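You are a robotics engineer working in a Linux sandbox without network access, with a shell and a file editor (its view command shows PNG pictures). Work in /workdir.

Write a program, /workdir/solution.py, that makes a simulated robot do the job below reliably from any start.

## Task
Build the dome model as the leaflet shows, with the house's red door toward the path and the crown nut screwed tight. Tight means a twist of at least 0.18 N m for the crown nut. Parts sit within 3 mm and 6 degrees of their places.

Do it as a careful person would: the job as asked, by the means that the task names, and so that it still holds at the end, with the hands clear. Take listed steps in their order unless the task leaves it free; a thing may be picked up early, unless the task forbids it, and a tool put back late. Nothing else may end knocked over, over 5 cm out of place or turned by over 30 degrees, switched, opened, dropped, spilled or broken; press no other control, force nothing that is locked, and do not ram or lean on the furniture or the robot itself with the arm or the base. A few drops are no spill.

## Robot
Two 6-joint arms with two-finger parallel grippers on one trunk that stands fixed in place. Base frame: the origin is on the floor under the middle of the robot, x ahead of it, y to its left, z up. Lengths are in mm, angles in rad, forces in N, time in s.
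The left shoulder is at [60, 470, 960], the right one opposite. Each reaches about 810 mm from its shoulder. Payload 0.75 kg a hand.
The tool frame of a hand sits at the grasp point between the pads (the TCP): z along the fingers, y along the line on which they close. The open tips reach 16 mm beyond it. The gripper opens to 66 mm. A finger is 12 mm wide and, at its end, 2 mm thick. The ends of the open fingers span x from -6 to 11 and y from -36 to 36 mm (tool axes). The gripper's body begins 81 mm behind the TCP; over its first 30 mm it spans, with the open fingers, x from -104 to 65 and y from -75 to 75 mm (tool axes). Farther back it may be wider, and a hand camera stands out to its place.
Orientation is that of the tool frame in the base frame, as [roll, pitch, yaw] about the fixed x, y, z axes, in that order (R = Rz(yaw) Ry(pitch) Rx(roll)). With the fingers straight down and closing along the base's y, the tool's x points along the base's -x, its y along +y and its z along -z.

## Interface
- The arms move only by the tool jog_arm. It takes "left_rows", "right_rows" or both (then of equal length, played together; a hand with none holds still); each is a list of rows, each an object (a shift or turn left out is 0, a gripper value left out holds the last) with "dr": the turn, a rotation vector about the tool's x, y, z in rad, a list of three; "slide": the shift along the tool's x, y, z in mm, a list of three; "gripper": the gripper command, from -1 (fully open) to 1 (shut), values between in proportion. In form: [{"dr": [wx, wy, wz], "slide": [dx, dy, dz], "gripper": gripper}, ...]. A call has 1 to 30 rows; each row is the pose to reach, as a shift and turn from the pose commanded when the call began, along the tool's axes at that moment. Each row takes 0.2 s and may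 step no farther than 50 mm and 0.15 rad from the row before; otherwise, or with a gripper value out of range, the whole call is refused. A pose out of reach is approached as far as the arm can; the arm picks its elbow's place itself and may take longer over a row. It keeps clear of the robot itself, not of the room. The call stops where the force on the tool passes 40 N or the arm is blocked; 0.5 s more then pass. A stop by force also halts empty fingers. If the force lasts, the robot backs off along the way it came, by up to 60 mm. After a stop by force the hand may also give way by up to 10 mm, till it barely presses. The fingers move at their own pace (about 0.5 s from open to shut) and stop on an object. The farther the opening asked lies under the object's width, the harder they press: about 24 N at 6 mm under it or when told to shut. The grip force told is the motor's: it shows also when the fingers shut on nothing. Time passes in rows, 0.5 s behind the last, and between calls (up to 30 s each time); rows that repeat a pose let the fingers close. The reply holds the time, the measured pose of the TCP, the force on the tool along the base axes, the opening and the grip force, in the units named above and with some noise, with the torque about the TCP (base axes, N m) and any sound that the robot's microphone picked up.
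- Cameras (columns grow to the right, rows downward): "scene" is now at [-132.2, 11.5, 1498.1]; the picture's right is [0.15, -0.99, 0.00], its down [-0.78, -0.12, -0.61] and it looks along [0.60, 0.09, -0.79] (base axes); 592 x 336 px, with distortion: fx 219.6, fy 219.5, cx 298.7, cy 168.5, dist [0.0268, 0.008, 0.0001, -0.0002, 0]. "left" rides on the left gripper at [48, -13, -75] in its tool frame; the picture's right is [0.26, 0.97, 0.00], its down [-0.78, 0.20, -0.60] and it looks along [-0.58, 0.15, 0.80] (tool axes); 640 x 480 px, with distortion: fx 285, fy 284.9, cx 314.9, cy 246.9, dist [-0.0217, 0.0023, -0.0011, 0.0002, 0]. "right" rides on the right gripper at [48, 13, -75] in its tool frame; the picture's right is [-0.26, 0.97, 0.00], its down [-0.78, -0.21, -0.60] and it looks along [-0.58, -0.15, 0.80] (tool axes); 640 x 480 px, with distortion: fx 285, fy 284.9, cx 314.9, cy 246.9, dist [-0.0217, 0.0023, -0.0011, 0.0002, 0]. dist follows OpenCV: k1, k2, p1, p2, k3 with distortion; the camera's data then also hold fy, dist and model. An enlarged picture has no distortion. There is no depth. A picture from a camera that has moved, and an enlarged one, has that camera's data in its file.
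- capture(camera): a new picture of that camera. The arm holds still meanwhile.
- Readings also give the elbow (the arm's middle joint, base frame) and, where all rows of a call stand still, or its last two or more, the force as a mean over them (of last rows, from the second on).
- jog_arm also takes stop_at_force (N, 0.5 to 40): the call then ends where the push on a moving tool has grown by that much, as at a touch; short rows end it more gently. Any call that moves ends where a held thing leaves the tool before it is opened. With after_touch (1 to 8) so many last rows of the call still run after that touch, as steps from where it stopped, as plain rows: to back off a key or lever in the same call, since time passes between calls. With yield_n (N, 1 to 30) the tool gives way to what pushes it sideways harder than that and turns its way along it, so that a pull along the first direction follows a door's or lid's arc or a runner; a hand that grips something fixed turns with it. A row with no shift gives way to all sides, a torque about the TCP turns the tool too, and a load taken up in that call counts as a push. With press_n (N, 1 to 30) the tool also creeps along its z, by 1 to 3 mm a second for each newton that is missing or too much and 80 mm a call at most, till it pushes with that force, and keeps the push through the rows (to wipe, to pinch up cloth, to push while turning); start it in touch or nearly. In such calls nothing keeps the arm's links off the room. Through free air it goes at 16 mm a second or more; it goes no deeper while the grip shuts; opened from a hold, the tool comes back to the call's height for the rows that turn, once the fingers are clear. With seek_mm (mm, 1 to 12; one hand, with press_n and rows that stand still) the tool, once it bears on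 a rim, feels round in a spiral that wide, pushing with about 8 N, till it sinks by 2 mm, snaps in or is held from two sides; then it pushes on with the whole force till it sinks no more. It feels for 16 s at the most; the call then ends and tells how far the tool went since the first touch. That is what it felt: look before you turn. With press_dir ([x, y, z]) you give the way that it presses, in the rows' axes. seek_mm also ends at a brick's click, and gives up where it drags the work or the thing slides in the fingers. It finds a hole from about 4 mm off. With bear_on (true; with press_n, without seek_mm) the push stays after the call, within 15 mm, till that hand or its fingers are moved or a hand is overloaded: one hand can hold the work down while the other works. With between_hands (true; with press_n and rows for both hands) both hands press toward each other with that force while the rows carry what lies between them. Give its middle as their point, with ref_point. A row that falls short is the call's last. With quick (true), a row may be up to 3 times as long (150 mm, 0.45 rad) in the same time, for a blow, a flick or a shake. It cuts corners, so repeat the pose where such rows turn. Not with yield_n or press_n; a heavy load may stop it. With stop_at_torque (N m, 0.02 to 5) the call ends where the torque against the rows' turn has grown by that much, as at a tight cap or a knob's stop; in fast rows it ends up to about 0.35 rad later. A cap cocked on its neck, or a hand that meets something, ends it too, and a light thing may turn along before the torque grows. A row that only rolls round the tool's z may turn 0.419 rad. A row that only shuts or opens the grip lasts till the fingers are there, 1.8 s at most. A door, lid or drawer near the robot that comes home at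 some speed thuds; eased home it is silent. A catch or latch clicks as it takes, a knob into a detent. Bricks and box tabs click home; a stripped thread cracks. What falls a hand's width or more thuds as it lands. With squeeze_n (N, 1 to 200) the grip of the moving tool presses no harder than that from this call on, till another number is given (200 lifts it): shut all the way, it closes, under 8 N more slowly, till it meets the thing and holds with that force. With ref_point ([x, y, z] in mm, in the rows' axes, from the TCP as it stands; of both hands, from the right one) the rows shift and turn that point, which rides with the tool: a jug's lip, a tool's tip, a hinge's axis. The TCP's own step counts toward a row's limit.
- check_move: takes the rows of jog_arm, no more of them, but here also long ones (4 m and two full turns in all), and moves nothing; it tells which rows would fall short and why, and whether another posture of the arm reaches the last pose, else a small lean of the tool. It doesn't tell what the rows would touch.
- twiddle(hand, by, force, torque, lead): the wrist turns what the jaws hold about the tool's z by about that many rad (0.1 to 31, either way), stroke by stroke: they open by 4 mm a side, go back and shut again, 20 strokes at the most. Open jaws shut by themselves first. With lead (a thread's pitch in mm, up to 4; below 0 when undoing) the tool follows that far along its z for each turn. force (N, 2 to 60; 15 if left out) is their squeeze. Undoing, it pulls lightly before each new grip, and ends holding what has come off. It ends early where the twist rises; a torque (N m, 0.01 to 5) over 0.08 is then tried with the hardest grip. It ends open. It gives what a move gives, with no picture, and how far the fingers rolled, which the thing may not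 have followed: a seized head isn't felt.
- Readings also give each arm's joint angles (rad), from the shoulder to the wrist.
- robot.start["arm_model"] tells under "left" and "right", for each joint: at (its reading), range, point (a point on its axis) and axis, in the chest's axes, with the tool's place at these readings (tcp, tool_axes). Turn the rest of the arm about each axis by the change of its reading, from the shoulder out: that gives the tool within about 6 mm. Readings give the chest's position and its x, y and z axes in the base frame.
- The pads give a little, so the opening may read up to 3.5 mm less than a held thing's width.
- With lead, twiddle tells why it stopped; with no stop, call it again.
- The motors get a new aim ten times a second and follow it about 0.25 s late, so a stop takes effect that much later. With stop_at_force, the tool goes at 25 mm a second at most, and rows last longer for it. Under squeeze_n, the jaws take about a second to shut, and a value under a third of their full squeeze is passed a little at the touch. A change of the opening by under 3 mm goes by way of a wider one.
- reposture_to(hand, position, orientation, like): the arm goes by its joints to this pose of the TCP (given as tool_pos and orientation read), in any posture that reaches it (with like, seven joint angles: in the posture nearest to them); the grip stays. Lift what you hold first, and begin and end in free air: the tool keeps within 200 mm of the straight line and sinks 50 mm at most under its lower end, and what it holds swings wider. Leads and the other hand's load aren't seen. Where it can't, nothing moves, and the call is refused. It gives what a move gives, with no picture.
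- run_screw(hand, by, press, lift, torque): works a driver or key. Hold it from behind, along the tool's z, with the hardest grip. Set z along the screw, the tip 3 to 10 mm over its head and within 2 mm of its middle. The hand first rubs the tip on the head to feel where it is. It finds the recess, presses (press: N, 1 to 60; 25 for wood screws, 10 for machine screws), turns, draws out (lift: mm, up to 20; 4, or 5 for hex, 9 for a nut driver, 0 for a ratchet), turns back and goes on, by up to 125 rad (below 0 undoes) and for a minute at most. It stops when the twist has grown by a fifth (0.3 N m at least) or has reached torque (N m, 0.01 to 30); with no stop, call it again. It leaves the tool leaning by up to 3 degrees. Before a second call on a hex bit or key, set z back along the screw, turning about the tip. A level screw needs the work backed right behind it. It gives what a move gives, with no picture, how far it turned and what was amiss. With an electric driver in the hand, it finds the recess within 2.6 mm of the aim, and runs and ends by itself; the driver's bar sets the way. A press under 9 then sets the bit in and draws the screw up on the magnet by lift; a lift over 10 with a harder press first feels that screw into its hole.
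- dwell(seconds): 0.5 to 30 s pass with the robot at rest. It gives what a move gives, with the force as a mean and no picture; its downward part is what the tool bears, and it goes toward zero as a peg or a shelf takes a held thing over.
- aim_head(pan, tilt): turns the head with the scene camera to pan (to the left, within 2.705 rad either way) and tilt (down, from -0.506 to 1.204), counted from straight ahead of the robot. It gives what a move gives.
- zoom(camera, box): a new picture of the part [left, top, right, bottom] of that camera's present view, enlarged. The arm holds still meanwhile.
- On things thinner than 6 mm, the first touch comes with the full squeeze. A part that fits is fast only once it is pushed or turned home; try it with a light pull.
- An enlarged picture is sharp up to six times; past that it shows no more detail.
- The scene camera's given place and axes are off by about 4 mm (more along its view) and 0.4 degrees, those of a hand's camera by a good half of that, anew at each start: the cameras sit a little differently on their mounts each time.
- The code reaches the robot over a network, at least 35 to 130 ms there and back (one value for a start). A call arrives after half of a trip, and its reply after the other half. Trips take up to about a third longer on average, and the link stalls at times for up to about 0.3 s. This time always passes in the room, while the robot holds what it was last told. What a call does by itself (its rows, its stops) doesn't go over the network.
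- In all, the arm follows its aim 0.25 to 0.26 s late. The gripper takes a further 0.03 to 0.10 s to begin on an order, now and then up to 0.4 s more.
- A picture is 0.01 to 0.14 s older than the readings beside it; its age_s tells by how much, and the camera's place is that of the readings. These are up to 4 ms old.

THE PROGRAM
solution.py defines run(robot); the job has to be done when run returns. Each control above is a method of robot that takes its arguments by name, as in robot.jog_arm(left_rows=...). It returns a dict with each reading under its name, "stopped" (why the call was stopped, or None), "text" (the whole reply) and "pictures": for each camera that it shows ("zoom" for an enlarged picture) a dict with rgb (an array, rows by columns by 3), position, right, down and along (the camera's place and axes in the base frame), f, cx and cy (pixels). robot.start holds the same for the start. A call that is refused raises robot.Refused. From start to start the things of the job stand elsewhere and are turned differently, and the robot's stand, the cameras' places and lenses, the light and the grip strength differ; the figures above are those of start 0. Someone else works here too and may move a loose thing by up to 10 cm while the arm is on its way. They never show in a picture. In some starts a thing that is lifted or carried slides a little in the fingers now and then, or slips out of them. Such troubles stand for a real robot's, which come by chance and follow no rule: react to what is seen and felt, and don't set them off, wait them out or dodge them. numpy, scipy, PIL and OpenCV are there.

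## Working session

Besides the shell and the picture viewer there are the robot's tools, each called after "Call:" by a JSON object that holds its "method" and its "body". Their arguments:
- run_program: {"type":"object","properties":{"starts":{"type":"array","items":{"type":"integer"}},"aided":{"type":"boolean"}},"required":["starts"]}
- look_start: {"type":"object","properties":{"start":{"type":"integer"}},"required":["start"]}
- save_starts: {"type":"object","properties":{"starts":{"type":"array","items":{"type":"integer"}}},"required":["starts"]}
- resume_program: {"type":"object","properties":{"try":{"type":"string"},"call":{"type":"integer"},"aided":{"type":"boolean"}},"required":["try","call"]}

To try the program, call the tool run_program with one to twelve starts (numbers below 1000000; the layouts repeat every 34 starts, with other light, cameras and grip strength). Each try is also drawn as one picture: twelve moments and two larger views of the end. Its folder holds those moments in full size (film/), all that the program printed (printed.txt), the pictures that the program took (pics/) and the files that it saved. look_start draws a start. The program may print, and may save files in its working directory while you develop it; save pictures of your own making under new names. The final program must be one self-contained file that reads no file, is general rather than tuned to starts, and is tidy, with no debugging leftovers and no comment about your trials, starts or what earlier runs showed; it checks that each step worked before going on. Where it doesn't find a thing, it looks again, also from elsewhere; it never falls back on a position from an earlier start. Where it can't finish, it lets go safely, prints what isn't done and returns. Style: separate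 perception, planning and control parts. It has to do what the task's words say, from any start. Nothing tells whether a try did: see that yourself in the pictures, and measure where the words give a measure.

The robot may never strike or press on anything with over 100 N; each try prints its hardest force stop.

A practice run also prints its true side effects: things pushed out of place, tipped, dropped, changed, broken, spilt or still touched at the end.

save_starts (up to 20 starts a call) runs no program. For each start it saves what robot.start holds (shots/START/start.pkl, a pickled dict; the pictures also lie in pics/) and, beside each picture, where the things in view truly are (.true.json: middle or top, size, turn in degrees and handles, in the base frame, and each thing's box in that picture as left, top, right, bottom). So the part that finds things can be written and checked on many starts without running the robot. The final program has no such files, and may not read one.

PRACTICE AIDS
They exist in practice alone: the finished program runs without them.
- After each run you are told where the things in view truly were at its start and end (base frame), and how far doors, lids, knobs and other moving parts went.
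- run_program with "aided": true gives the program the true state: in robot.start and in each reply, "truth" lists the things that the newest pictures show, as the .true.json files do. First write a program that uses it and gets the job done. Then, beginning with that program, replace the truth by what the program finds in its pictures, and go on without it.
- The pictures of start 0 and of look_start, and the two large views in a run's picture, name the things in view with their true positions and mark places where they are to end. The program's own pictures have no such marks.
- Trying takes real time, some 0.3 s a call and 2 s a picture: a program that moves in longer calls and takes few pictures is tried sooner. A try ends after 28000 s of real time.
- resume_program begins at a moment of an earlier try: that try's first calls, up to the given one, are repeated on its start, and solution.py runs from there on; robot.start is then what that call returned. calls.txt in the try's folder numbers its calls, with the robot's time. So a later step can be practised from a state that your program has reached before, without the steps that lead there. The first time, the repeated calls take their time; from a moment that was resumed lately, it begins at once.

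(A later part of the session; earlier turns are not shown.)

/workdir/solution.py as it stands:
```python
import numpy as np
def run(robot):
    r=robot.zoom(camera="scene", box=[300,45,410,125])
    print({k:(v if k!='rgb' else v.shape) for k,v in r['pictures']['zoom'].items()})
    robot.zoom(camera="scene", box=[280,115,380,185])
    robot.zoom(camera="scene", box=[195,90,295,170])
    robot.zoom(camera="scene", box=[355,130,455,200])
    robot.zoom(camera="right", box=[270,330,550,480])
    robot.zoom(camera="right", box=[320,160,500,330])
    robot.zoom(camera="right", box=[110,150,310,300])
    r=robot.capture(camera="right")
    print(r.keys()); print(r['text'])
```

View /workdir/runs/003_start0/film.png

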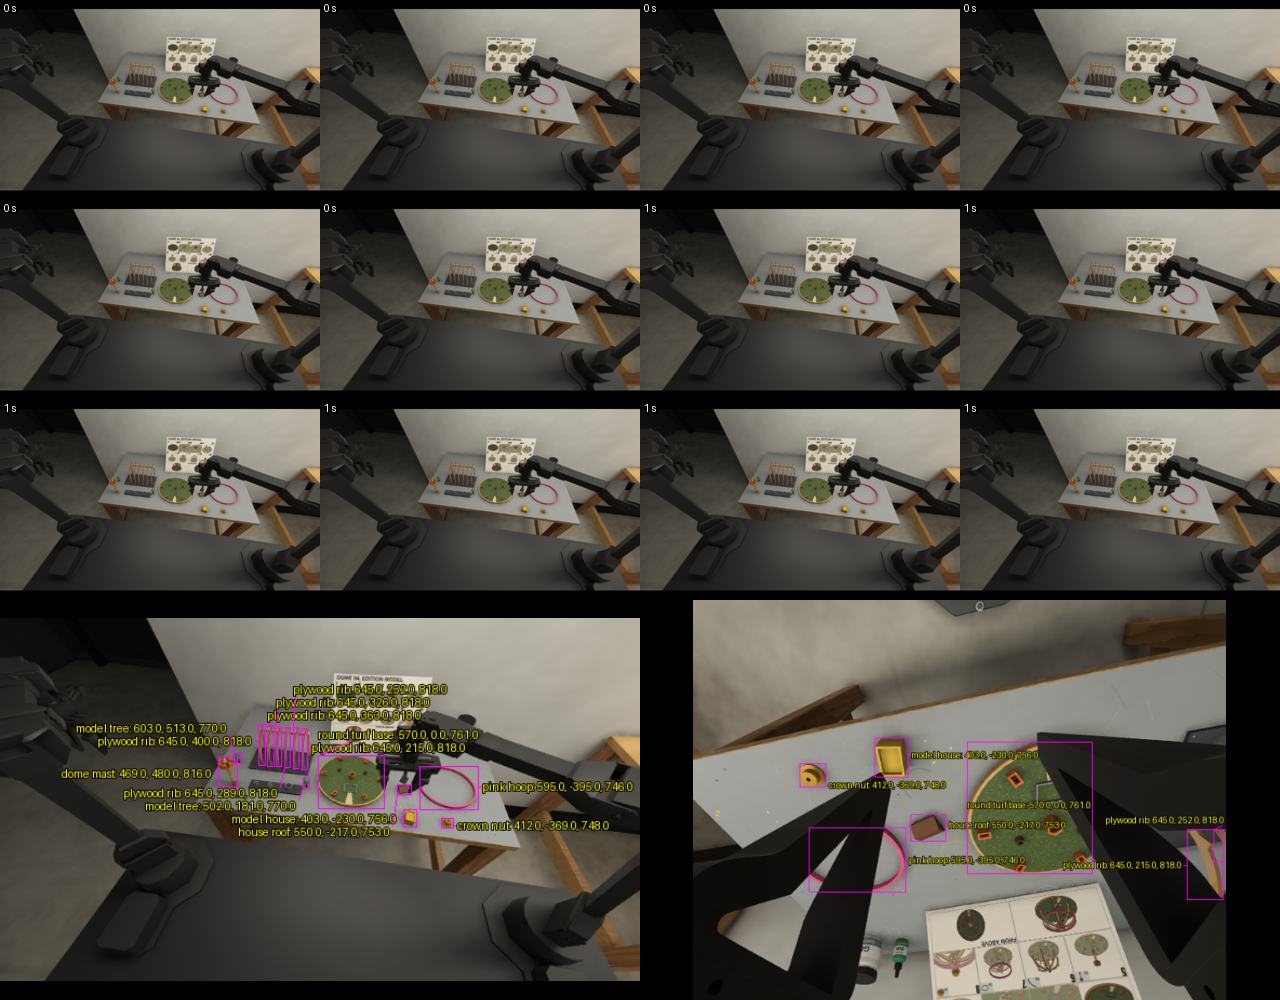

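View /workdir/runs/003_start0/pics/001_zoom.png

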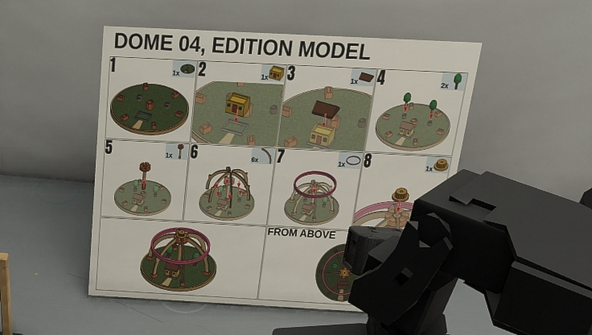

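View /workdir/runs/003_start0/pics/002_zoom.png

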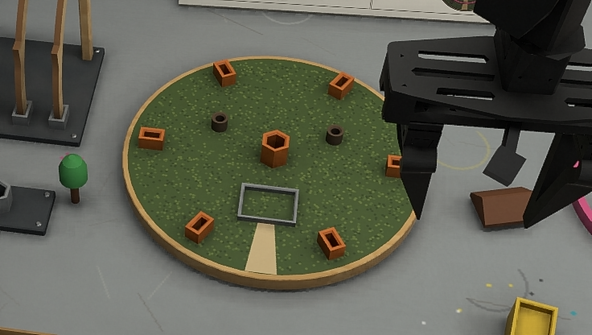

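View /workdir/runs/003_start0/pics/003_zoom.png

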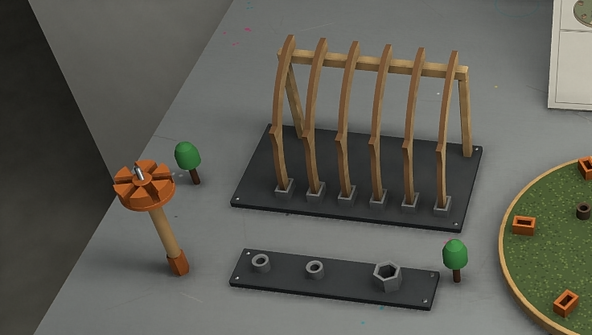

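View /workdir/runs/003_start0/pics/006_zoom.png

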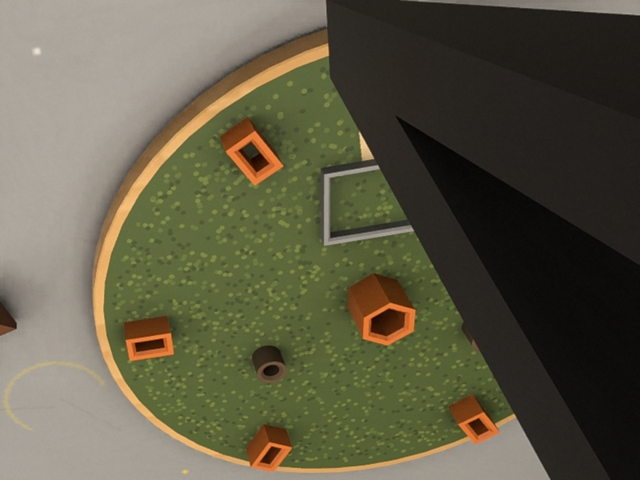

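View /workdir/runs/003_start0/pics/007_zoom.png

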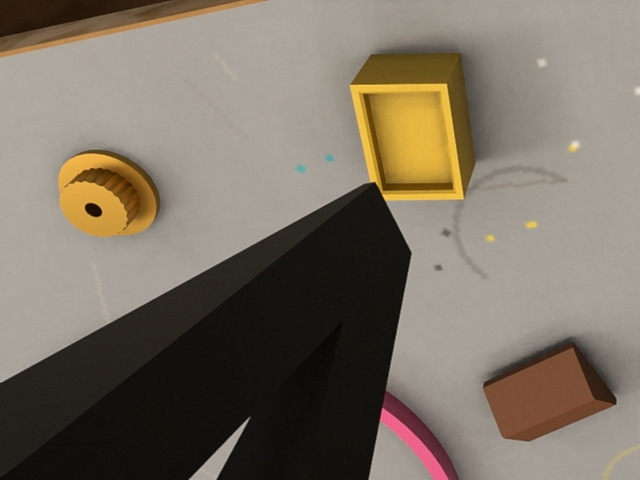

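```bash
mkdir -p /workdir/dev && cd /workdir && cat > dev/ex_base.py <<'E'
import numpy as np, pickle, time, os
from scipy.spatial.transform import Rotation as Rot
np.set_printoptions(precision=3, suppress=True, linewidth=160)
def rv(v): return Rot.from_rotvec(v).as_matrix()
def logr(R): return Rot.from_matrix(R).as_rotvec()
def unit(v): v=np.asarray(v,float); return v/np.linalg.norm(v)
def tool_R(az, tilt, roll=0.0):
    """fingers lean by tilt from straight down toward azimuth az; camera on the near/upper side"""
    R0=np.diag([-1.,1.,-1.])
    return rv([0,0,az])@rv([0,-tilt,0])@R0@rv([0,0,roll])
class Ex:
    def __init__(s, robot):
        s.r=robot; s.last=dict(robot.start); s.log=[]
        s.cmd={}
        for h in('left','right'):
            p,R=s.pose(h); s.cmd[h]=(p,np.diag([-1.,1.,-1.]))
    def pose(s,h):
        return np.array(s.last[h+'_tool_pos']), Rot.from_euler('xyz',s.last[h+'_orientation']).as_matrix()
    def call(s,name,**k):
        t=time.time()
        r=getattr(s.r,name)(**k)
        s.last.update({a:b for a,b in r.items()})
        s.log.append((name,k,{a:b for a,b in r.items() if a!='pictures'},list(r.get('pictures',{}).keys()),time.time()-t))
        return r
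    def goto(s,h,p,R,grip=None,step=40,astep=0.12,**kw):
        p=np.asarray(p,float)
        while True:
            p0,R0=s.cmd[h]
            d=R0.T@(p-p0); w=logr(R0.T@R)
            n=max(1,int(np.ceil(max(np.linalg.norm(d)/step,np.linalg.norm(w)/astep))))
            m=min(n,30)
            rows=[dict(slide=list(d*(i+1)/n),dr=list(w*(i+1)/n)) for i in range(m)]
            if grip is not None:
                for x in rows: x['gripper']=grip
            r=s.call('jog_arm',**{h+'_rows':rows},**kw)
            s.cmd[h]=(p0+R0@d*m/n, R0@rv(w*m/n))
            if m==n or r['stopped']: return r
    def save(s): pickle.dump(s.log,open('log.pkl','wb'))
E
cat dev/ex_base.py > solution.py; cat >> solution.py <<'E'
def run(robot):
    e=Ex(robot)
    print(os.getcwd(), os.listdir('.'), os.cpu_count(), os.path.exists('/workdir/dev'))
    r=e.goto('right',[450,-150,1000],tool_R(0.3,0.5))
    print(r['text']); print(r.keys(), r['pictures'].keys())
    r=e.goto('right',[560,-100,960],tool_R(0.3,0.8))
    print(r['text'])
    r=e.call('capture',camera='right')
    for b in ([160,240,480,480],[160,0,480,240],[0,120,320,360],[320,120,640,360]):
        e.call('zoom',camera='right',box=b)
    r=e.call('check_move',right_rows=[dict(slide=[0,0,100]),dict(slide=[0,0,300])])
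    print(r)
    r=e.goto('right',[350,-450,1050],tool_R(0,0))
    print(r['text'])
    for b in ([308,52,358,85],[352,55,402,88],[305,75,355,105],[350,77,400,107],[305,92,400,125]):
        e.call('zoom',camera='scene',box=b)
    print([(l[0],round(l[4],2)) for l in e.log])
    e.save()
E
```

```text
(no output)
```

Call:
{"method": "run_program", "body": {"starts": [0]}}

```text
start 0: the program ran to its end; ended at 6 s after 14 calls; force stops 0; side effects: none; picture: runs/004_start0/film.png
truly, at the start (base frame, mm): plywood rib middle [645.0, 400.0, 818.0], turned 180.0 degrees; plywood rib middle [645.0, 363.0, 818.0], turned 180.0 degrees; plywood rib middle [645.0, 326.0, 818.0], turned 180.0 degrees; plywood rib middle [645.0, 289.0, 818.0], turned 180.0 degrees; plywood rib middle [645.0, 252.0, 818.0], turned 180.0 degrees; plywood rib middle [645.0, 215.0, 818.0], turned 180.0 degrees; model tree middle [502.0, 181.0, 770.0], turned -121.0 degrees; model tree middle [603.0, 513.0, 770.0], turned 85.0 degrees; dome mast middle [469.0, 480.0, 816.0], turned 108.0 degrees; model house middle [403.0, -230.0, 756.0], turned -11.0 degrees; house roof middle [550.0, -217.0, 753.0], turned -73.0 degrees; pink hoop middle [595.0, -395.0, 746.0], turned -1.0 degrees; crown nut middle [412.0, -369.0, 748.0], turned 69.0 degrees; round turf base middle [570.0, 0.0, 761.0], turned -90.0 degrees
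truly, at the end (base frame, mm): plywood rib middle [645.0, 400.0, 818.0], turned 180.0 degrees; plywood rib middle [645.0, 363.0, 818.0], turned 180.0 degrees; plywood rib middle [645.0, 326.0, 818.0], turned 180.0 degrees; plywood rib middle [645.0, 289.0, 818.0], turned 180.0 degrees; plywood rib middle [645.0, 252.0, 818.0], turned 180.0 degrees; plywood rib middle [645.0, 215.0, 818.0], turned 180.0 degrees; model tree middle [502.0, 181.0, 770.0], turned -121.0 degrees; model tree middle [603.0, 513.0, 770.0], turned 85.0 degrees; dome mast middle [469.0, 480.0, 816.0], turned 108.0 degrees; model house middle [403.0, -230.0, 756.0], turned -11.0 degrees; house roof middle [550.0, -217.0, 753.0], turned -73.0 degrees; pink hoop middle [595.0, -395.0, 746.0], turned -1.0 degrees; crown nut middle [412.0, -369.0, 748.0], turned 69.0 degrees
s', 'right_orientation', 'right_contact_force', 'right_ft_torque', 'right_width', 'right_grip_force', 'right_joint angles', 'right_elbow', "right joints allow a turn about the tool's z of", 'chest position', 'chest axes', 'head pan, tilt', 'pictures']) dict_keys([])
clock: 2.9
left_tool_pos: [303.7, 738.9, 1041.2]
left_orientation: [-3.117, -0.019, -3.138]
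left_contact_force: [0.0, -0.5, 0.5]
left_ft_torque: [0.02, 0.07, 0.05]
left_width: 66.0
left_grip_force: 0.1
left_joint angles: [-0.836, 0.033, 0.0, 1.595, 0.002, 1.545, -0.833]
left_elbow: [105.9, 521.0, 1258.2]
right_tool_pos: [556.0, -98.7, 958.9]
right_orientation: [-3.134, 0.773, -2.829]
right_contact_force: [-5.0, -5.8, 0.3]
right_ft_torque: [-0.05, 0.15, -0.1]
right_width: 66.0
right_grip_force: 0.1
right_joint angles: [0.738, 0.531, 0.0, 1.335, -0.531, 0.621, 0.759]
right_elbow: [210.0, -332.9, 1189.0]
right joints allow a turn about the tool's z of: [2.269, -3.84]
chest position: [-0.0, -0.0, 960.0]
chest axes: [[1.0, 0.0, 0.0], [0.0, 1.0, 0.0], [0.0, 0.0, 1.0]]
head pan, tilt: [0.152, 0.913]
{'stopped': None, 'text': 'right hand would fall short: row 2 (row 2: joint 2 at its end (1 is at the shoulder); short by 131.0 mm and 0.0 rad; no clear posture reaches the last pose from here)', 'right hand would fall short': 'row 2 (row 2: joint 2 at its end (1 is at the shoulder); short by 131.0 mm and 0.0 rad; no clear posture reaches the last pose from here)', 'pictures': {}}
clock: 6.1
left_tool_pos: [303.7, 738.9, 1041.2]
left_orientation: [-3.117, -0.019, -3.138]
left_contact_force: [-0.1, -0.1, -0.2]
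left_ft_torque: [0.03, 0.07, 0.0]
left_width: 66.0
left_grip_force: 0.1
left_joint angles: [-0.836, 0.033, 0.0, 1.595, 0.002, 1.545, -0.833]
left_elbow: [105.9, 521.0, 1258.2]
right_tool_pos: [357.0, -447.6, 1049.9]
right_orientation: [3.138, -0.007, -3.136]
right_contact_force: [5.4, 0.4, 0.2]
right_ft_torque: [0.08, -0.16, -0.01]
right_width: 66.0
right_grip_force: 0.1
right_joint angles: [0.073, -0.197, 0.0, 1.82, 0.003, 1.525, 0.068]
right_elbow: [59.9, -470.1, 1266.1]
right joints allow a turn about the tool's z of: [2.967, -2.967]
chest position: [-0.0, -0.0, 960.0]
chest axes: [[1.0, 0.0, 0.0], [0.0, 1.0, 0.0], [0.0, 0.0, 1.0]]
head pan, tilt: [0.152, 0.913]
[('jog_arm', 1.81), ('jog_arm', 1.58), ('capture', 2.29), ('zoom', 1.8), ('zoom', 1.18), ('zoom', 1.15), ('zoom', 1.23), ('check_move', 0.27), ('jog_arm', 1.9), ('zoom', 1.93), ('zoom', 0.82), ('zoom', 0.87), ('zoom', 0.84), ('zoom', 1.1)]
```

```bash
cd /workdir; head -c 1500 runs/004_start0/printed.txt; ls runs/004_start0 runs/004_start0/pics; python3 - <<'E'
import cv2, numpy as np, glob
fs=sorted(glob.glob('/workdir/runs/004_start0/pics/*.png'))
print([(f[-14:],cv2.imread(f).shape) for f in fs])
E
```

```text
/workdir/runs/004_start0 ['.link', 'solution.py', 'printed.txt', 'pics'] 2 True
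clock: 1.6
left_tool_pos: [303.7, 738.8, 1041.2]
left_orientation: [-3.117, -0.019, -3.138]
left_contact_force: [-0.2, -0.4, 0.4]
left_ft_torque: [0.03, 0.06, 0.02]
left_width: 66.0
left_grip_force: 0.1
left_joint angles: [-0.836, 0.033, 0.0, 1.595, 0.002, 1.545, -0.833]
left_elbow: [105.9, 521.0, 1258.2]
right_tool_pos: [448.3, -148.5, 991.1]
right_orientation: [-3.133, 0.466, -2.84]
right_contact_force: [5.8, 6.2, 1.8]
right_ft_torque: [-0.06, 0.16, -0.06]
right_width: 66.0
right_grip_force: 0.1
right_joint angles: [0.775, 0.246, 0.0, 1.55, -0.264, 0.948, 0.586]
right_elbow: [152.9, -377.9, 1235.9]
right joints allow a turn about the tool's z of: [2.443, -3.491]
chest position: [-0.0, -0.0, 960.0]
chest axes: [[1.0, 0.0, 0.0], [0.0, 1.0, 0.0], [0.0, 0.0, 1.0]]
head pan, tilt: [0.152, 0.913]
dict_keys(['stopped', 'text', 'clock', 'left_tool_pos', 'left_orientation', 'left_contact_force', 'left_ft_torque', 'left_width', 'left_grip_force', 'left_joint angles', 'left_elbow', 'right_tool_pos', 'right_orientation', 'right_contact_force', 'right_ft_torque', 'right_width', 'right_grip_force', 'right_joint angles', 'right_elbow', "right joints allow a turn about the tool's z of", 'chest position', 'chest axes', 'head pan, tilt', 'pictures']) dict_keys([])
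clock: 2.9
left_tool_pos: [303.7, 738.9, 1041.2]
left_orientation: [-3.117, -0.019, -3.138]
left_contact_force: [0.0, -0.5, 0.5]
left_ft_torque: [0.02,runs/004_start0:
calls.txt
film
film.png
log.pkl
pics
printed.txt
solution.py

runs/004_start0/pics:
000_left.json
000_left.png
000_right.json
000_right.png
000_scene.json
000_scene.png
003_right.json
003_right.png
004_zoom.json
004_zoom.png
005_zoom.json
005_zoom.png
006_zoom.json
006_zoom.png
007_zoom.json
007_zoom.png
011_zoom.json
011_zoom.png
012_zoom.json
012_zoom.png
013_zoom.json
013_zoom.png
014_zoom.json
014_zoom.png
015_zoom.json
015_zoom.png
[('s/000_left.png', (480, 640, 3)), ('/000_right.png', (480, 640, 3)), ('/000_scene.png', (336, 592, 3)), ('/003_right.png', (480, 640, 3)), ('s/004_zoom.png', (480, 640, 3)), ('s/005_zoom.png', (480, 640, 3)), ('s/006_zoom.png', (480, 640, 3)), ('s/007_zoom.png', (480, 640, 3)), ('s/011_zoom.png', (335, 592, 3)), ('s/012_zoom.png', (335, 592, 3)), ('s/013_zoom.png', (335, 592, 3)), ('s/014_zoom.png', (335, 592, 3)), ('s/015_zoom.png', (335, 592, 3))]
```

```bash
cd /workdir; cat > dev/mont.py <<'E'
#!/usr/bin/env python3
"""mont.py out cols scale files..."""
import sys, cv2, numpy as np, os
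out,cols,scale=sys.argv[1],int(sys.argv[2]),float(sys.argv[3])
ims=[]
for f in sys.argv[4:]:
    im=cv2.imread(f); im=cv2.resize(im,None,fx=scale,fy=scale,interpolation=cv2.INTER_AREA if scale<1 else cv2.INTER_CUBIC)
    cv2.putText(im,os.path.basename(f)[:-4],(3,12),0,0.45,(0,255,255),1); ims.append(im)
h=max(i.shape[0] for i in ims); w=max(i.shape[1] for i in ims)
rows=(len(ims)+cols-1)//cols
M=np.zeros((rows*h,cols*w,3),np.uint8)
for k,i in enumerate(ims): M[k//cols*h:k//cols*h+i.shape[0],k%cols*w:k%cols*w+i.shape[1]]=i
cv2.imwrite(out,M)
E
chmod +x dev/mont.py; P=runs/004_start0/pics; dev/mont.py /tmp/m.png 2 1 $P/011_zoom.png $P/012_zoom.png $P/013_zoom.png $P/014_zoom.png $P/015_zoom.png $P/003_right.png
```

```text
(no output)
```

View /tmp/m.png

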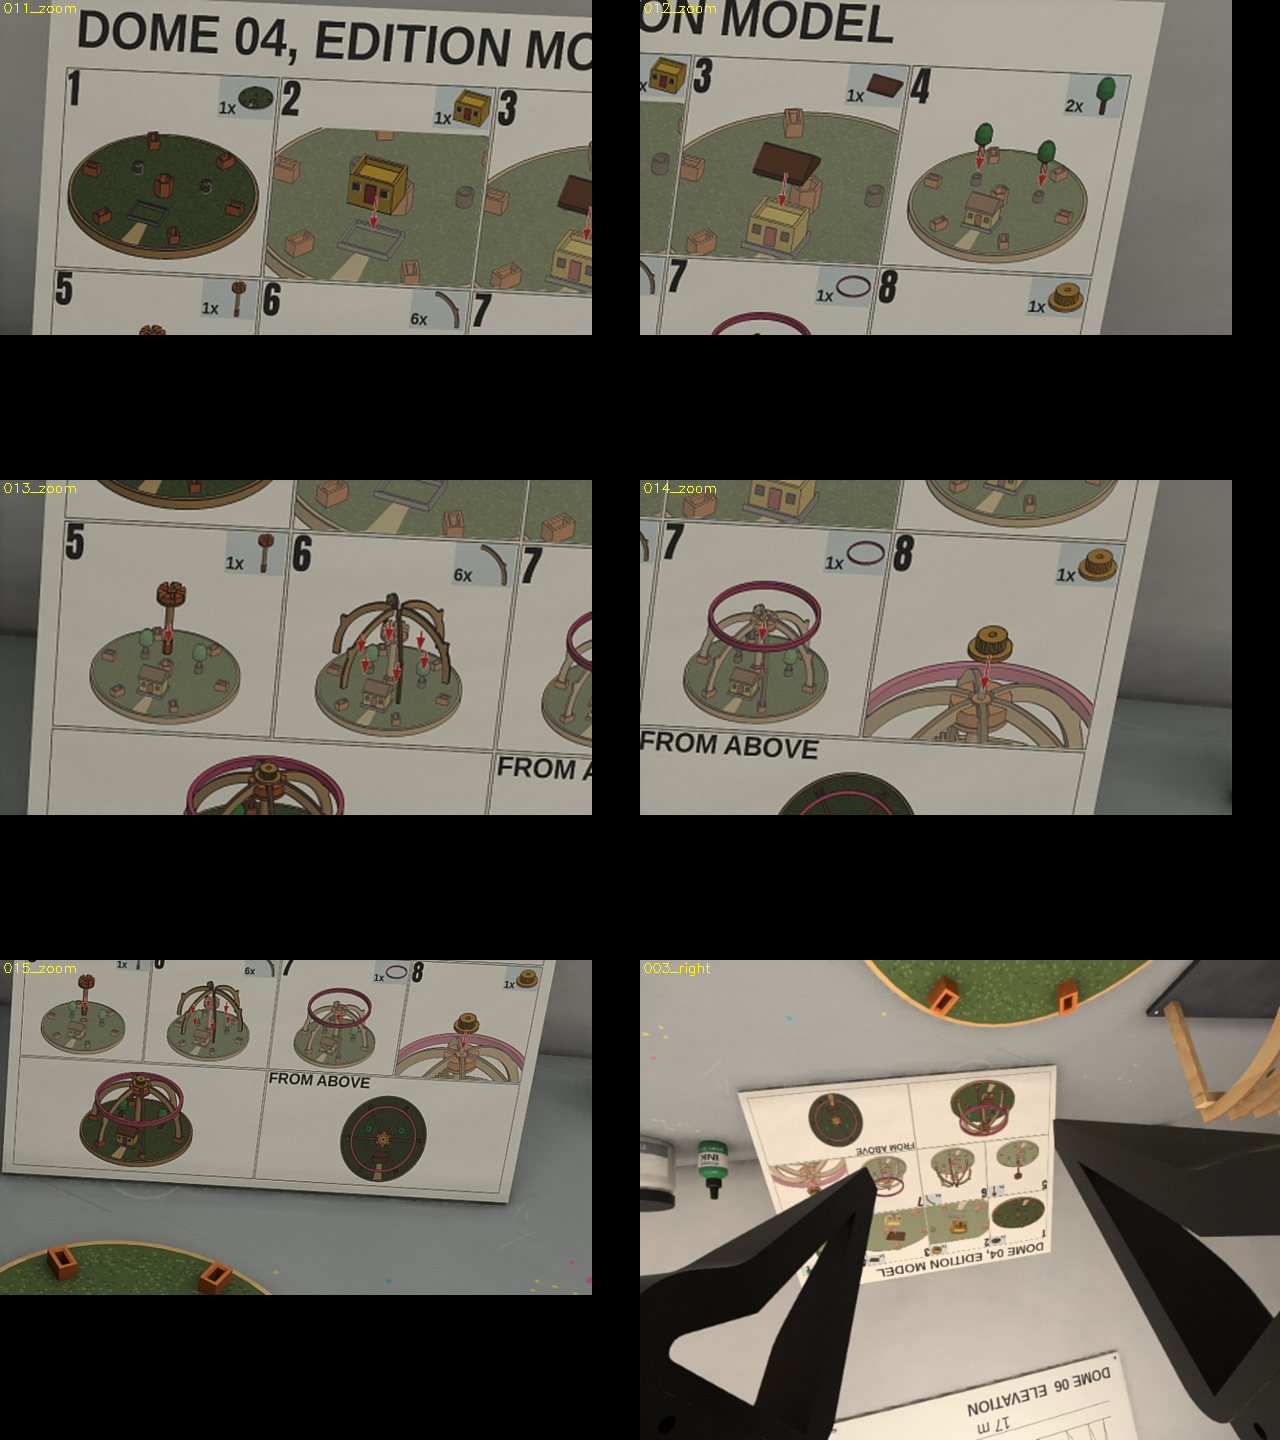

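```bash
cd /workdir; cat > dev/kin0.py <<'E'
import numpy as np, pickle
from scipy.spatial.transform import Rotation as Rot
np.set_printoptions(precision=3, suppress=True, linewidth=160)
for i in (0,1,2):
  s=pickle.load(open(f'shots/{i}/start.pkl','rb'))
  for h in ('left','right'):
    m=s['arm_model'][h]
    P=np.array(m['point']);A=np.array(m['axis']);at=np.array(m['at'])
    T=np.eye(4);T[:3,:3]=np.array(m['tool_axes']).T;T[:3,3]=m['tcp']
    # go to zero config
    P=P.copy();A=A.copy()
    for j in range(7):
        if np.linalg.norm(A[j])==0: continue
        R=Rot.from_rotvec(-at[j]*A[j]/np.linalg.norm(A[j])).as_matrix()
        for k in range(j+1,7):
            P[k]=P[j]+R@(P[k]-P[j]);A[k]=R@A[k]
        T[:3,3]=P[j]+R@(T[:3,3]-P[j]);T[:3,:3]=R@T[:3,:3]
    print(i,h);print(np.c_[P,A]);print(T)
E
python3 dev/kin0.py | head -60
cat dev/ex_base.py > solution.py; cat >> solution.py <<'E'
def proj(c,p):
    d=np.asarray(p,float)-c['position']; z=d@c['along']
    return np.array([c['cx']+c['f']*(d@c['right'])/z, c['cy']+c['f']*(d@c['down'])/z]),z
def run(robot):
    e=Ex(robot)
    sc=robot.start['pictures']['scene']
    def szoom(p,half):
        u,z=proj(sc,p); a=half*sc['f']/z
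        return e.call('zoom',camera='scene',box=[int(u[0]-a*1.76),int(u[1]-a),int(u[0]+a*1.76),int(u[1]+a)])
    P=np.array([350,-150,1100.])
    for az,tilt,roll,g in [(np.pi/2,1.5,0,-1),(np.pi/2,1.5,0,1),(np.pi/2,1.5,0.9,-1),(np.pi/2,1.5,0.9,1),(np.pi/2,1.5,-0.67,-1),(np.pi/2,1.5,-0.67,1),(np.pi/2,1.5,2.47,-1),(np.pi/2,1.5,-2.24,0)]:
        R=tool_R(az,tilt,roll)
        if abs(logr(e.cmd['right'][1].T@R)[2])>1.4 or roll<-2: e.goto('right',P,tool_R(az,tilt,0))
        r=e.goto('right',P,R,grip=g)
        r=e.call('jog_arm',right_rows=[dict(gripper=g)])
        print(r['right_tool_pos'],r['right_orientation'],r['right_joint angles'],r['right_width'],r['stopped'])
        szoom(P-R[:,2]*90,150)
        if roll==0: e.call('capture',camera='right')
    e.save()
E
```

```text
0 left
[[ 60.    470.    -48.      0.      0.     -1.   ]
 [ 60.    470.      0.     -0.      1.      0.   ]
 [ 60.    470.      0.      0.      0.      0.   ]
 [119.518 470.014 299.978  -0.      1.      0.   ]
 [119.476 470.013 500.021  -0.     -0.     -1.   ]
 [119.508 469.979 600.009  -0.      1.     -0.   ]
 [119.51  469.961 704.759   0.     -0.     -1.   ]]
[[  1.      0.001  -0.001 119.499]
 [ -0.001   1.      0.    470.02 ]
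 [  0.001   0.      1.    799.703]
 [  0.      0.      0.      1.   ]]
0 right
[[  60.    -470.     -48.1      0.       0.       1.   ]
 [  60.    -470.      -0.      -0.       1.       0.   ]
 [  60.    -470.      -0.       0.       0.       0.   ]
 [ 119.582 -470.018  299.984   -0.       1.      -0.   ]
 [ 119.588 -470.01   499.998    0.      -0.       1.   ]
 [ 119.599 -469.998  599.935    0.       1.      -0.   ]
 [ 119.587 -470.048  704.647    0.       0.       1.   ]]
[[   1.      -0.001   -0.001  119.525]
 [   0.001    1.       0.    -469.984]
 [   0.001   -0.       1.     799.657]
 [   0.       0.       0.       1.   ]]
1 left
[[ 60.    470.    -48.      0.      0.     -1.   ]
 [ 60.    470.      0.      0.      1.      0.   ]
 [ 60.    470.      0.      0.      0.      0.   ]
 [119.601 469.978 300.008   0.      1.     -0.   ]
 [119.647 470.048 499.933   0.      0.     -1.   ]
 [119.571 469.977 599.932  -0.      1.     -0.   ]
 [119.561 470.007 704.674   0.     -0.     -1.   ]]
[[  1.      0.001  -0.001 119.468]
 [ -0.001   1.      0.    470.037]
 [  0.001   0.      1.    799.71 ]
 [  0.      0.      0.      1.   ]]
1 right
[[  60.    -470.     -48.1      0.       0.       1.   ]
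 [  60.    -470.       0.       0.       1.       0.   ]
 [  60.    -470.       0.       0.       0.       0.   ]
 [ 119.561 -469.974  300.013    0.       1.       0.   ]
 [ 119.616 -469.954  499.973    0.      -0.       1.   ]
 [ 119.593 -469.985  599.981    0.       1.      -0.   ]
 [ 119.57  -469.92   704.694    0.       0.       1.   ]]
[[   1.      -0.001   -0.001  119.5  ]
 [   0.001    1.       0.    -469.968]
 [   0.001   -0.       1.     799.706]
 [   0.       0.       0.       1.   ]]
2 left
[[ 60.    470.    -48.      0.      0.     -1.   ]
 [ 60.    470.      0.     -0.      1.      0.   ]
 [ 60.    470.      0.      0.      0.      0.   ]
 [119.547 470.053 300.009  -0.      1.      0.   ]
 [119.516 470.028 500.02    0.     -0.     -1.   ]
 [119.553 470.003 599.979  -0.      1.     -0.   ]
 [119.497 470.041 704.692   0.      0.     -1.   ]]
[[  1.      0.001  -0.001 119.477]
 [ -0.001   1.     -0.    470.018]
 [  0.001  -0.      1.    799.703]
 [  0.      0.      0.      1.   ]]
```

Call:
{"method": "run_program", "body": {"starts": [0]}}

```text
start 0: the program ran to its end; ended at 34 s after 29 calls; force stops 0; side effects: none; picture: runs/005_start0/film.png
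truly, at the start (base frame, mm): plywood rib middle [645.0, 400.0, 818.0], turned 180.0 degrees; plywood rib middle [645.0, 363.0, 818.0], turned 180.0 degrees; plywood rib middle [645.0, 326.0, 818.0], turned 180.0 degrees; plywood rib middle [645.0, 289.0, 818.0], turned 180.0 degrees; plywood rib middle [645.0, 252.0, 818.0], turned 180.0 degrees; plywood rib middle [645.0, 215.0, 818.0], turned 180.0 degrees; model tree middle [502.0, 181.0, 770.0], turned -121.0 degrees; model tree middle [603.0, 513.0, 770.0], turned 85.0 degrees; dome mast middle [469.0, 480.0, 816.0], turned 108.0 degrees; model house middle [403.0, -230.0, 756.0], turned -11.0 degrees; house roof middle [550.0, -217.0, 753.0], turned -73.0 degrees; pink hoop middle [595.0, -395.0, 746.0], turned -1.0 degrees; crown nut middle [412.0, -369.0, 748.0], turned 69.0 degrees; round turf base middle [570.0, 0.0, 761.0], turned -90.0 degrees
truly, at the end (base frame, mm): plywood rib middle [645.0, 400.0, 818.0], turned 180.0 degrees; plywood rib middle [645.0, 363.0, 818.0], turned 180.0 degrees; plywood rib middle [645.0, 326.0, 818.0], turned 180.0 degrees; plywood rib middle [645.0, 289.0, 818.0], turned 180.0 degrees; plywood rib middle [645.0, 252.0, 818.0], turned 180.0 degrees; plywood rib middle [645.0, 215.0, 818.0], turned 180.0 degrees; model tree middle [502.0, 181.0, 770.0], turned -121.0 degrees; model tree middle [603.0, 513.0, 770.0], turned 85.0 degrees; dome mast middle [469.0, 480.0, 816.0], turned 108.0 degrees; model house middle [403.0, -230.0, 756.0], turned -11.0 degrees; house roof middle [550.0, -217.0, 753.0], turned -73.0 degrees; pink hoop middle [595.0, -395.0, 746.0], turned -1.0 degrees; crown nut middle [412.0, -369.0, 748.0], turned 69.0 degrees; round turf base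 middle [570.0, 0.0, 761.0], turned -90.0 degrees
[347.4, -149.0, 1100.1] [2.964, 1.49, -1.742] [0.4, -0.028, 0.0, 2.107, 1.695, 1.19, -2.072] 66.0 None
[348.3, -149.5, 1100.9] [3.009, 1.49, -1.698] [0.398, -0.028, 0.0, 2.101, 1.693, 1.19, -2.072] 0.0 None
[348.8, -149.3, 1100.9] [1.67, 0.663, -3.074] [0.396, -0.026, 0.0, 2.1, 1.693, 1.192, -1.178] 65.8 None
[348.9, -149.3, 1101.0] [1.67, 0.656, -3.075] [0.396, -0.026, 0.0, 2.1, 1.693, 1.192, -1.169] 0.0 None
[349.6, -149.4, 1101.3] [-1.698, 0.904, -0.093] [0.396, -0.024, 0.0, 2.098, 1.693, 1.192, -2.744] 65.8 None
[349.7, -149.4, 1101.4] [-1.698, 0.905, -0.093] [0.396, -0.024, 0.0, 2.096, 1.693, 1.192, -2.742] 0.0 None
[349.7, -149.3, 1101.6] [1.695, -0.902, 3.051] [0.396, -0.023, 0.0, 2.096, 1.695, 1.194, 0.394] 65.6 None
[349.5, -149.6, 1100.9] [-1.67, 0.623, -0.049] [0.394, -0.023, 0.0, 2.096, 1.688, 1.194, -3.025] 32.6 None
```

```bash
cd /workdir; P=runs/005_start0/pics; dev/mont.py /tmp/m.png 3 0.9 $(ls $P/*zoom.png) ; dev/mont.py /tmp/m2.png 2 1 $(ls $P/0[0-9][1-9]_right.png $P/0[1-9]0_right.png 2>/dev/null)
```

```text
(no output)
```

View /tmp/m.png

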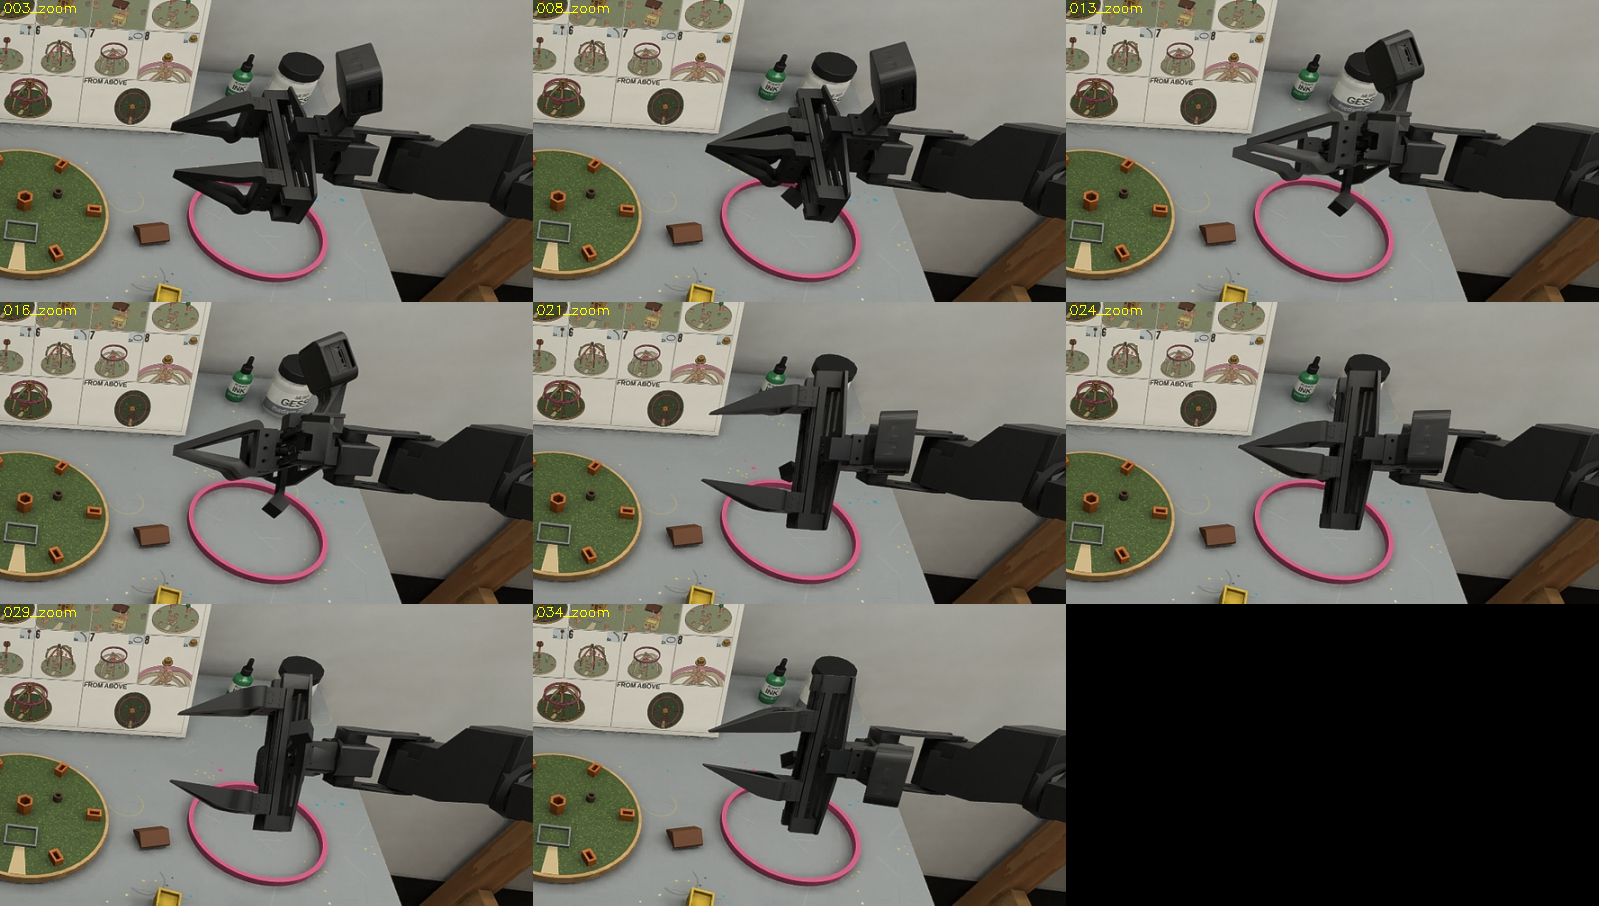

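View /tmp/m2.png

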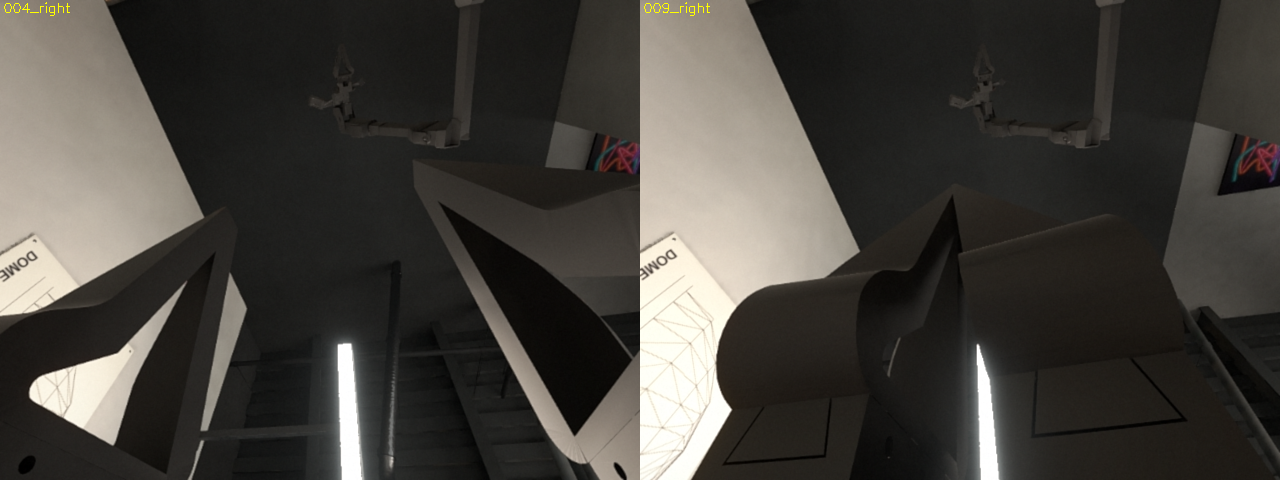

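```bash
cd /workdir
cat >> dev/ex_base.py <<'E'
# ---- kinematics
QLO=np.array([-3.054,-1.815,0.2,-3.054,-1.83,-3.054]);QHI=np.array([3.054,1.2217,3.106,3.054,2.199,3.054])
def Rz(a): c,s=np.cos(a),np.sin(a); return np.array([[c,-s,0],[s,c,0],[0,0,1.]])
def Ry(a): c,s=np.cos(a),np.sin(a); return np.array([[c,0,s],[0,1,0],[-s,0,c]])
SH={'left':np.array([60,470,960.]),'right':np.array([60,-470,960.])}
def q_of(r,h):
    q=np.delete(np.array(r[h+'_joint angles']),2)
    return q*np.array([-1,1,1,-1,1,-1]) if h=='left' else q
def fk(h,q):
    R=Rz(q[0])@Ry(q[1]); p=SH[h]+R@[59.55,0,300]
    R=R@Ry(q[2]); p=p+R@[0,0,300]
    R=R@Rz(q[3])@Ry(q[4])@Rz(q[5])
    return p+R@[0,0,199.7],R
def ik(h,p,R):
    w=p-R[:,2]*199.7-SH[h]; L=np.hypot(59.55,300); b=np.arctan2(59.55,300)
    r=np.hypot(w[0],w[1]); d=np.linalg.norm(w)
    c=(d*d-L*L-300**2)/(2*L*300)
    if abs(c)>1: return None
    e=np.arccos(c); q0=np.arctan2(w[1],w[0])
    q1=np.arctan2(r,w[2])-np.arctan2(300*np.sin(e),L+300*np.cos(e))-b; q2=e+b
    M=(Rz(q0)@Ry(q1+q2)).T@R
    q=np.array([q0,q1,q2,np.arctan2(M[1,2],M[0,2]),np.arccos(M[2,2]),np.arctan2(M[2,1],-M[2,0])])
    return q if np.all(q>QLO)&np.all(q<QHI) else None
CAM={'right':(np.array([48,13,-75.]),np.array([[-0.26,0.97,0],[-0.78,-0.21,-0.6],[-0.58,-0.15,0.8]]).T),
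     'left':(np.array([48,-13,-75.]),np.array([[0.26,0.97,0],[-0.78,0.2,-0.6],[-0.58,0.15,0.8]]).T)}
def proj(c,p):
    d=np.asarray(p,float)-c['position']; z=d@c['along']
    return np.array([c['cx']+c['f']*(d@c['right'])/z, c['cy']+c['f']*(d@c['down'])/z]),z
def look_pose(h,C,T,zmin,qnear,px=(0,-0.42)):
    """tool pose with camera at C and T at normalised pixel px"""
    t,Rc=CAM[h]; v=unit(Rc@[px[0],px[1],1]); u=unit(np.asarray(T,float)-C)
    ax=np.cross(v,u); R0=rv(unit(ax)*np.arctan2(np.linalg.norm(ax),v@u)); best=None
    for a in np.arange(0,6.28,0.1):
        R=rv(u*a)@R0; p=C-R@t; q=ik(h,p,R)
        if q is None or q[4]<0.25 or abs(q[3])>1.9: continue
        low=min((p+R@x)[2] for x in ([0,35,16],[0,-35,16],[-104,20,-110],[-104,-20,-110],[65,0,-80],[0,75,-90],[0,-75,-90],[0,0,-200]))
        if low<zmin: continue
        cost=np.abs(q-qnear).max()+0.5*q[1]
        if best is None or cost<best[0]: best=(cost,q)
    return None if best is None else best[1]
def gotoq(s,h,q1,grip=None):
    p0,R0=s.cmd[h]; q0=ik(h,p0,R0)
    n=2
    while True:
        P=[fk(h,q0+(q1-q0)*i/n) for i in range(n+1)]
        if all(np.linalg.norm(a[0]-b[0])<40 and np.linalg.norm(logr(a[1].T@b[1]))<0.13 for a,b in zip(P,P[1:])): break
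        n+=1
    P=P[1:]+[P[-1]]
    while P:
        p0,R0=s.cmd[h]; m=0; rows=[]
        for p,R in P[:30]:
            w=logr(R0.T@R)
            if np.linalg.norm(w)>2.4: break
            rows.append(dict(slide=list(R0.T@(p-p0)),dr=list(w))); m+=1
            if grip is not None: rows[-1]['gripper']=grip
        r=s.call('jog_arm',**{h+'_rows':rows}); s.cmd[h]=P[m-1]; P=P[m:]
        if r['stopped']: print('STOP',r['stopped']); return r
    return r
Ex.gotoq=gotoq
def zoom_at(s,cam,c,p,half):
    u,z=proj(c,p); a=max(half*c['f']/z,c['rgb'].shape[0]/12); H,W=c['rgb'].shape[:2]; b=a*W/H
    u=np.clip(u,[b,a],[W-b,H-a])
    return s.call('zoom',camera=cam,box=[int(u[0]-b),int(u[1]-a),int(u[0]+b),int(u[1]+a)])
Ex.zoom_at=zoom_at
E
cat dev/ex_base.py > solution.py; cat >> solution.py <<'E'
def run(robot):
    e=Ex(robot)
    sc=robot.start['pictures']['scene']
    B=np.array([420,100,755.])
    rng=np.random.default_rng(0)
    e.goto('right',[300,-450,1080],tool_R(0,0))
    e.zoom_at('scene',sc,B,130)
    for h,sg in(('right',-1),('left',1)):
        n=0
        while n<14:
            az=rng.uniform(0,6.28); el=rng.uniform(0.6,1.5); d=rng.uniform(230,330)
            C=B+d*np.array([np.cos(az)*np.cos(el),np.sin(az)*np.cos(el),np.sin(el)])
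            if C[0]>520: continue
            q=look_pose(h,C,B,860 if h=='right' else 915,ik(h,*e.cmd[h])+rng.normal(0,0.7,6),px=(0,-0.3))
            if q is None: continue
            p,R=fk(h,q)
            if h=='right' and p[1]>170: continue
            q0=ik(h,*e.cmd[h]); 
            if min(fk(h,q0+(q-q0)*t)[0][2] for t in np.linspace(0,1,10))<(870 if h=='right' else 920): continue
            r=e.gotoq(h,q); n+=1
            print(h,q,q_of(r,h)-q,np.array(r[h+'_tool_pos'])-p)
            c=e.call('capture',camera=h)['pictures'][h]
            e.zoom_at(h,c,B,95)
        e.gotoq(h,ik(h,np.array([300,sg*500,1100.]),tool_R(0,0)))
    e.save()
E
```

```text
(no output)
```

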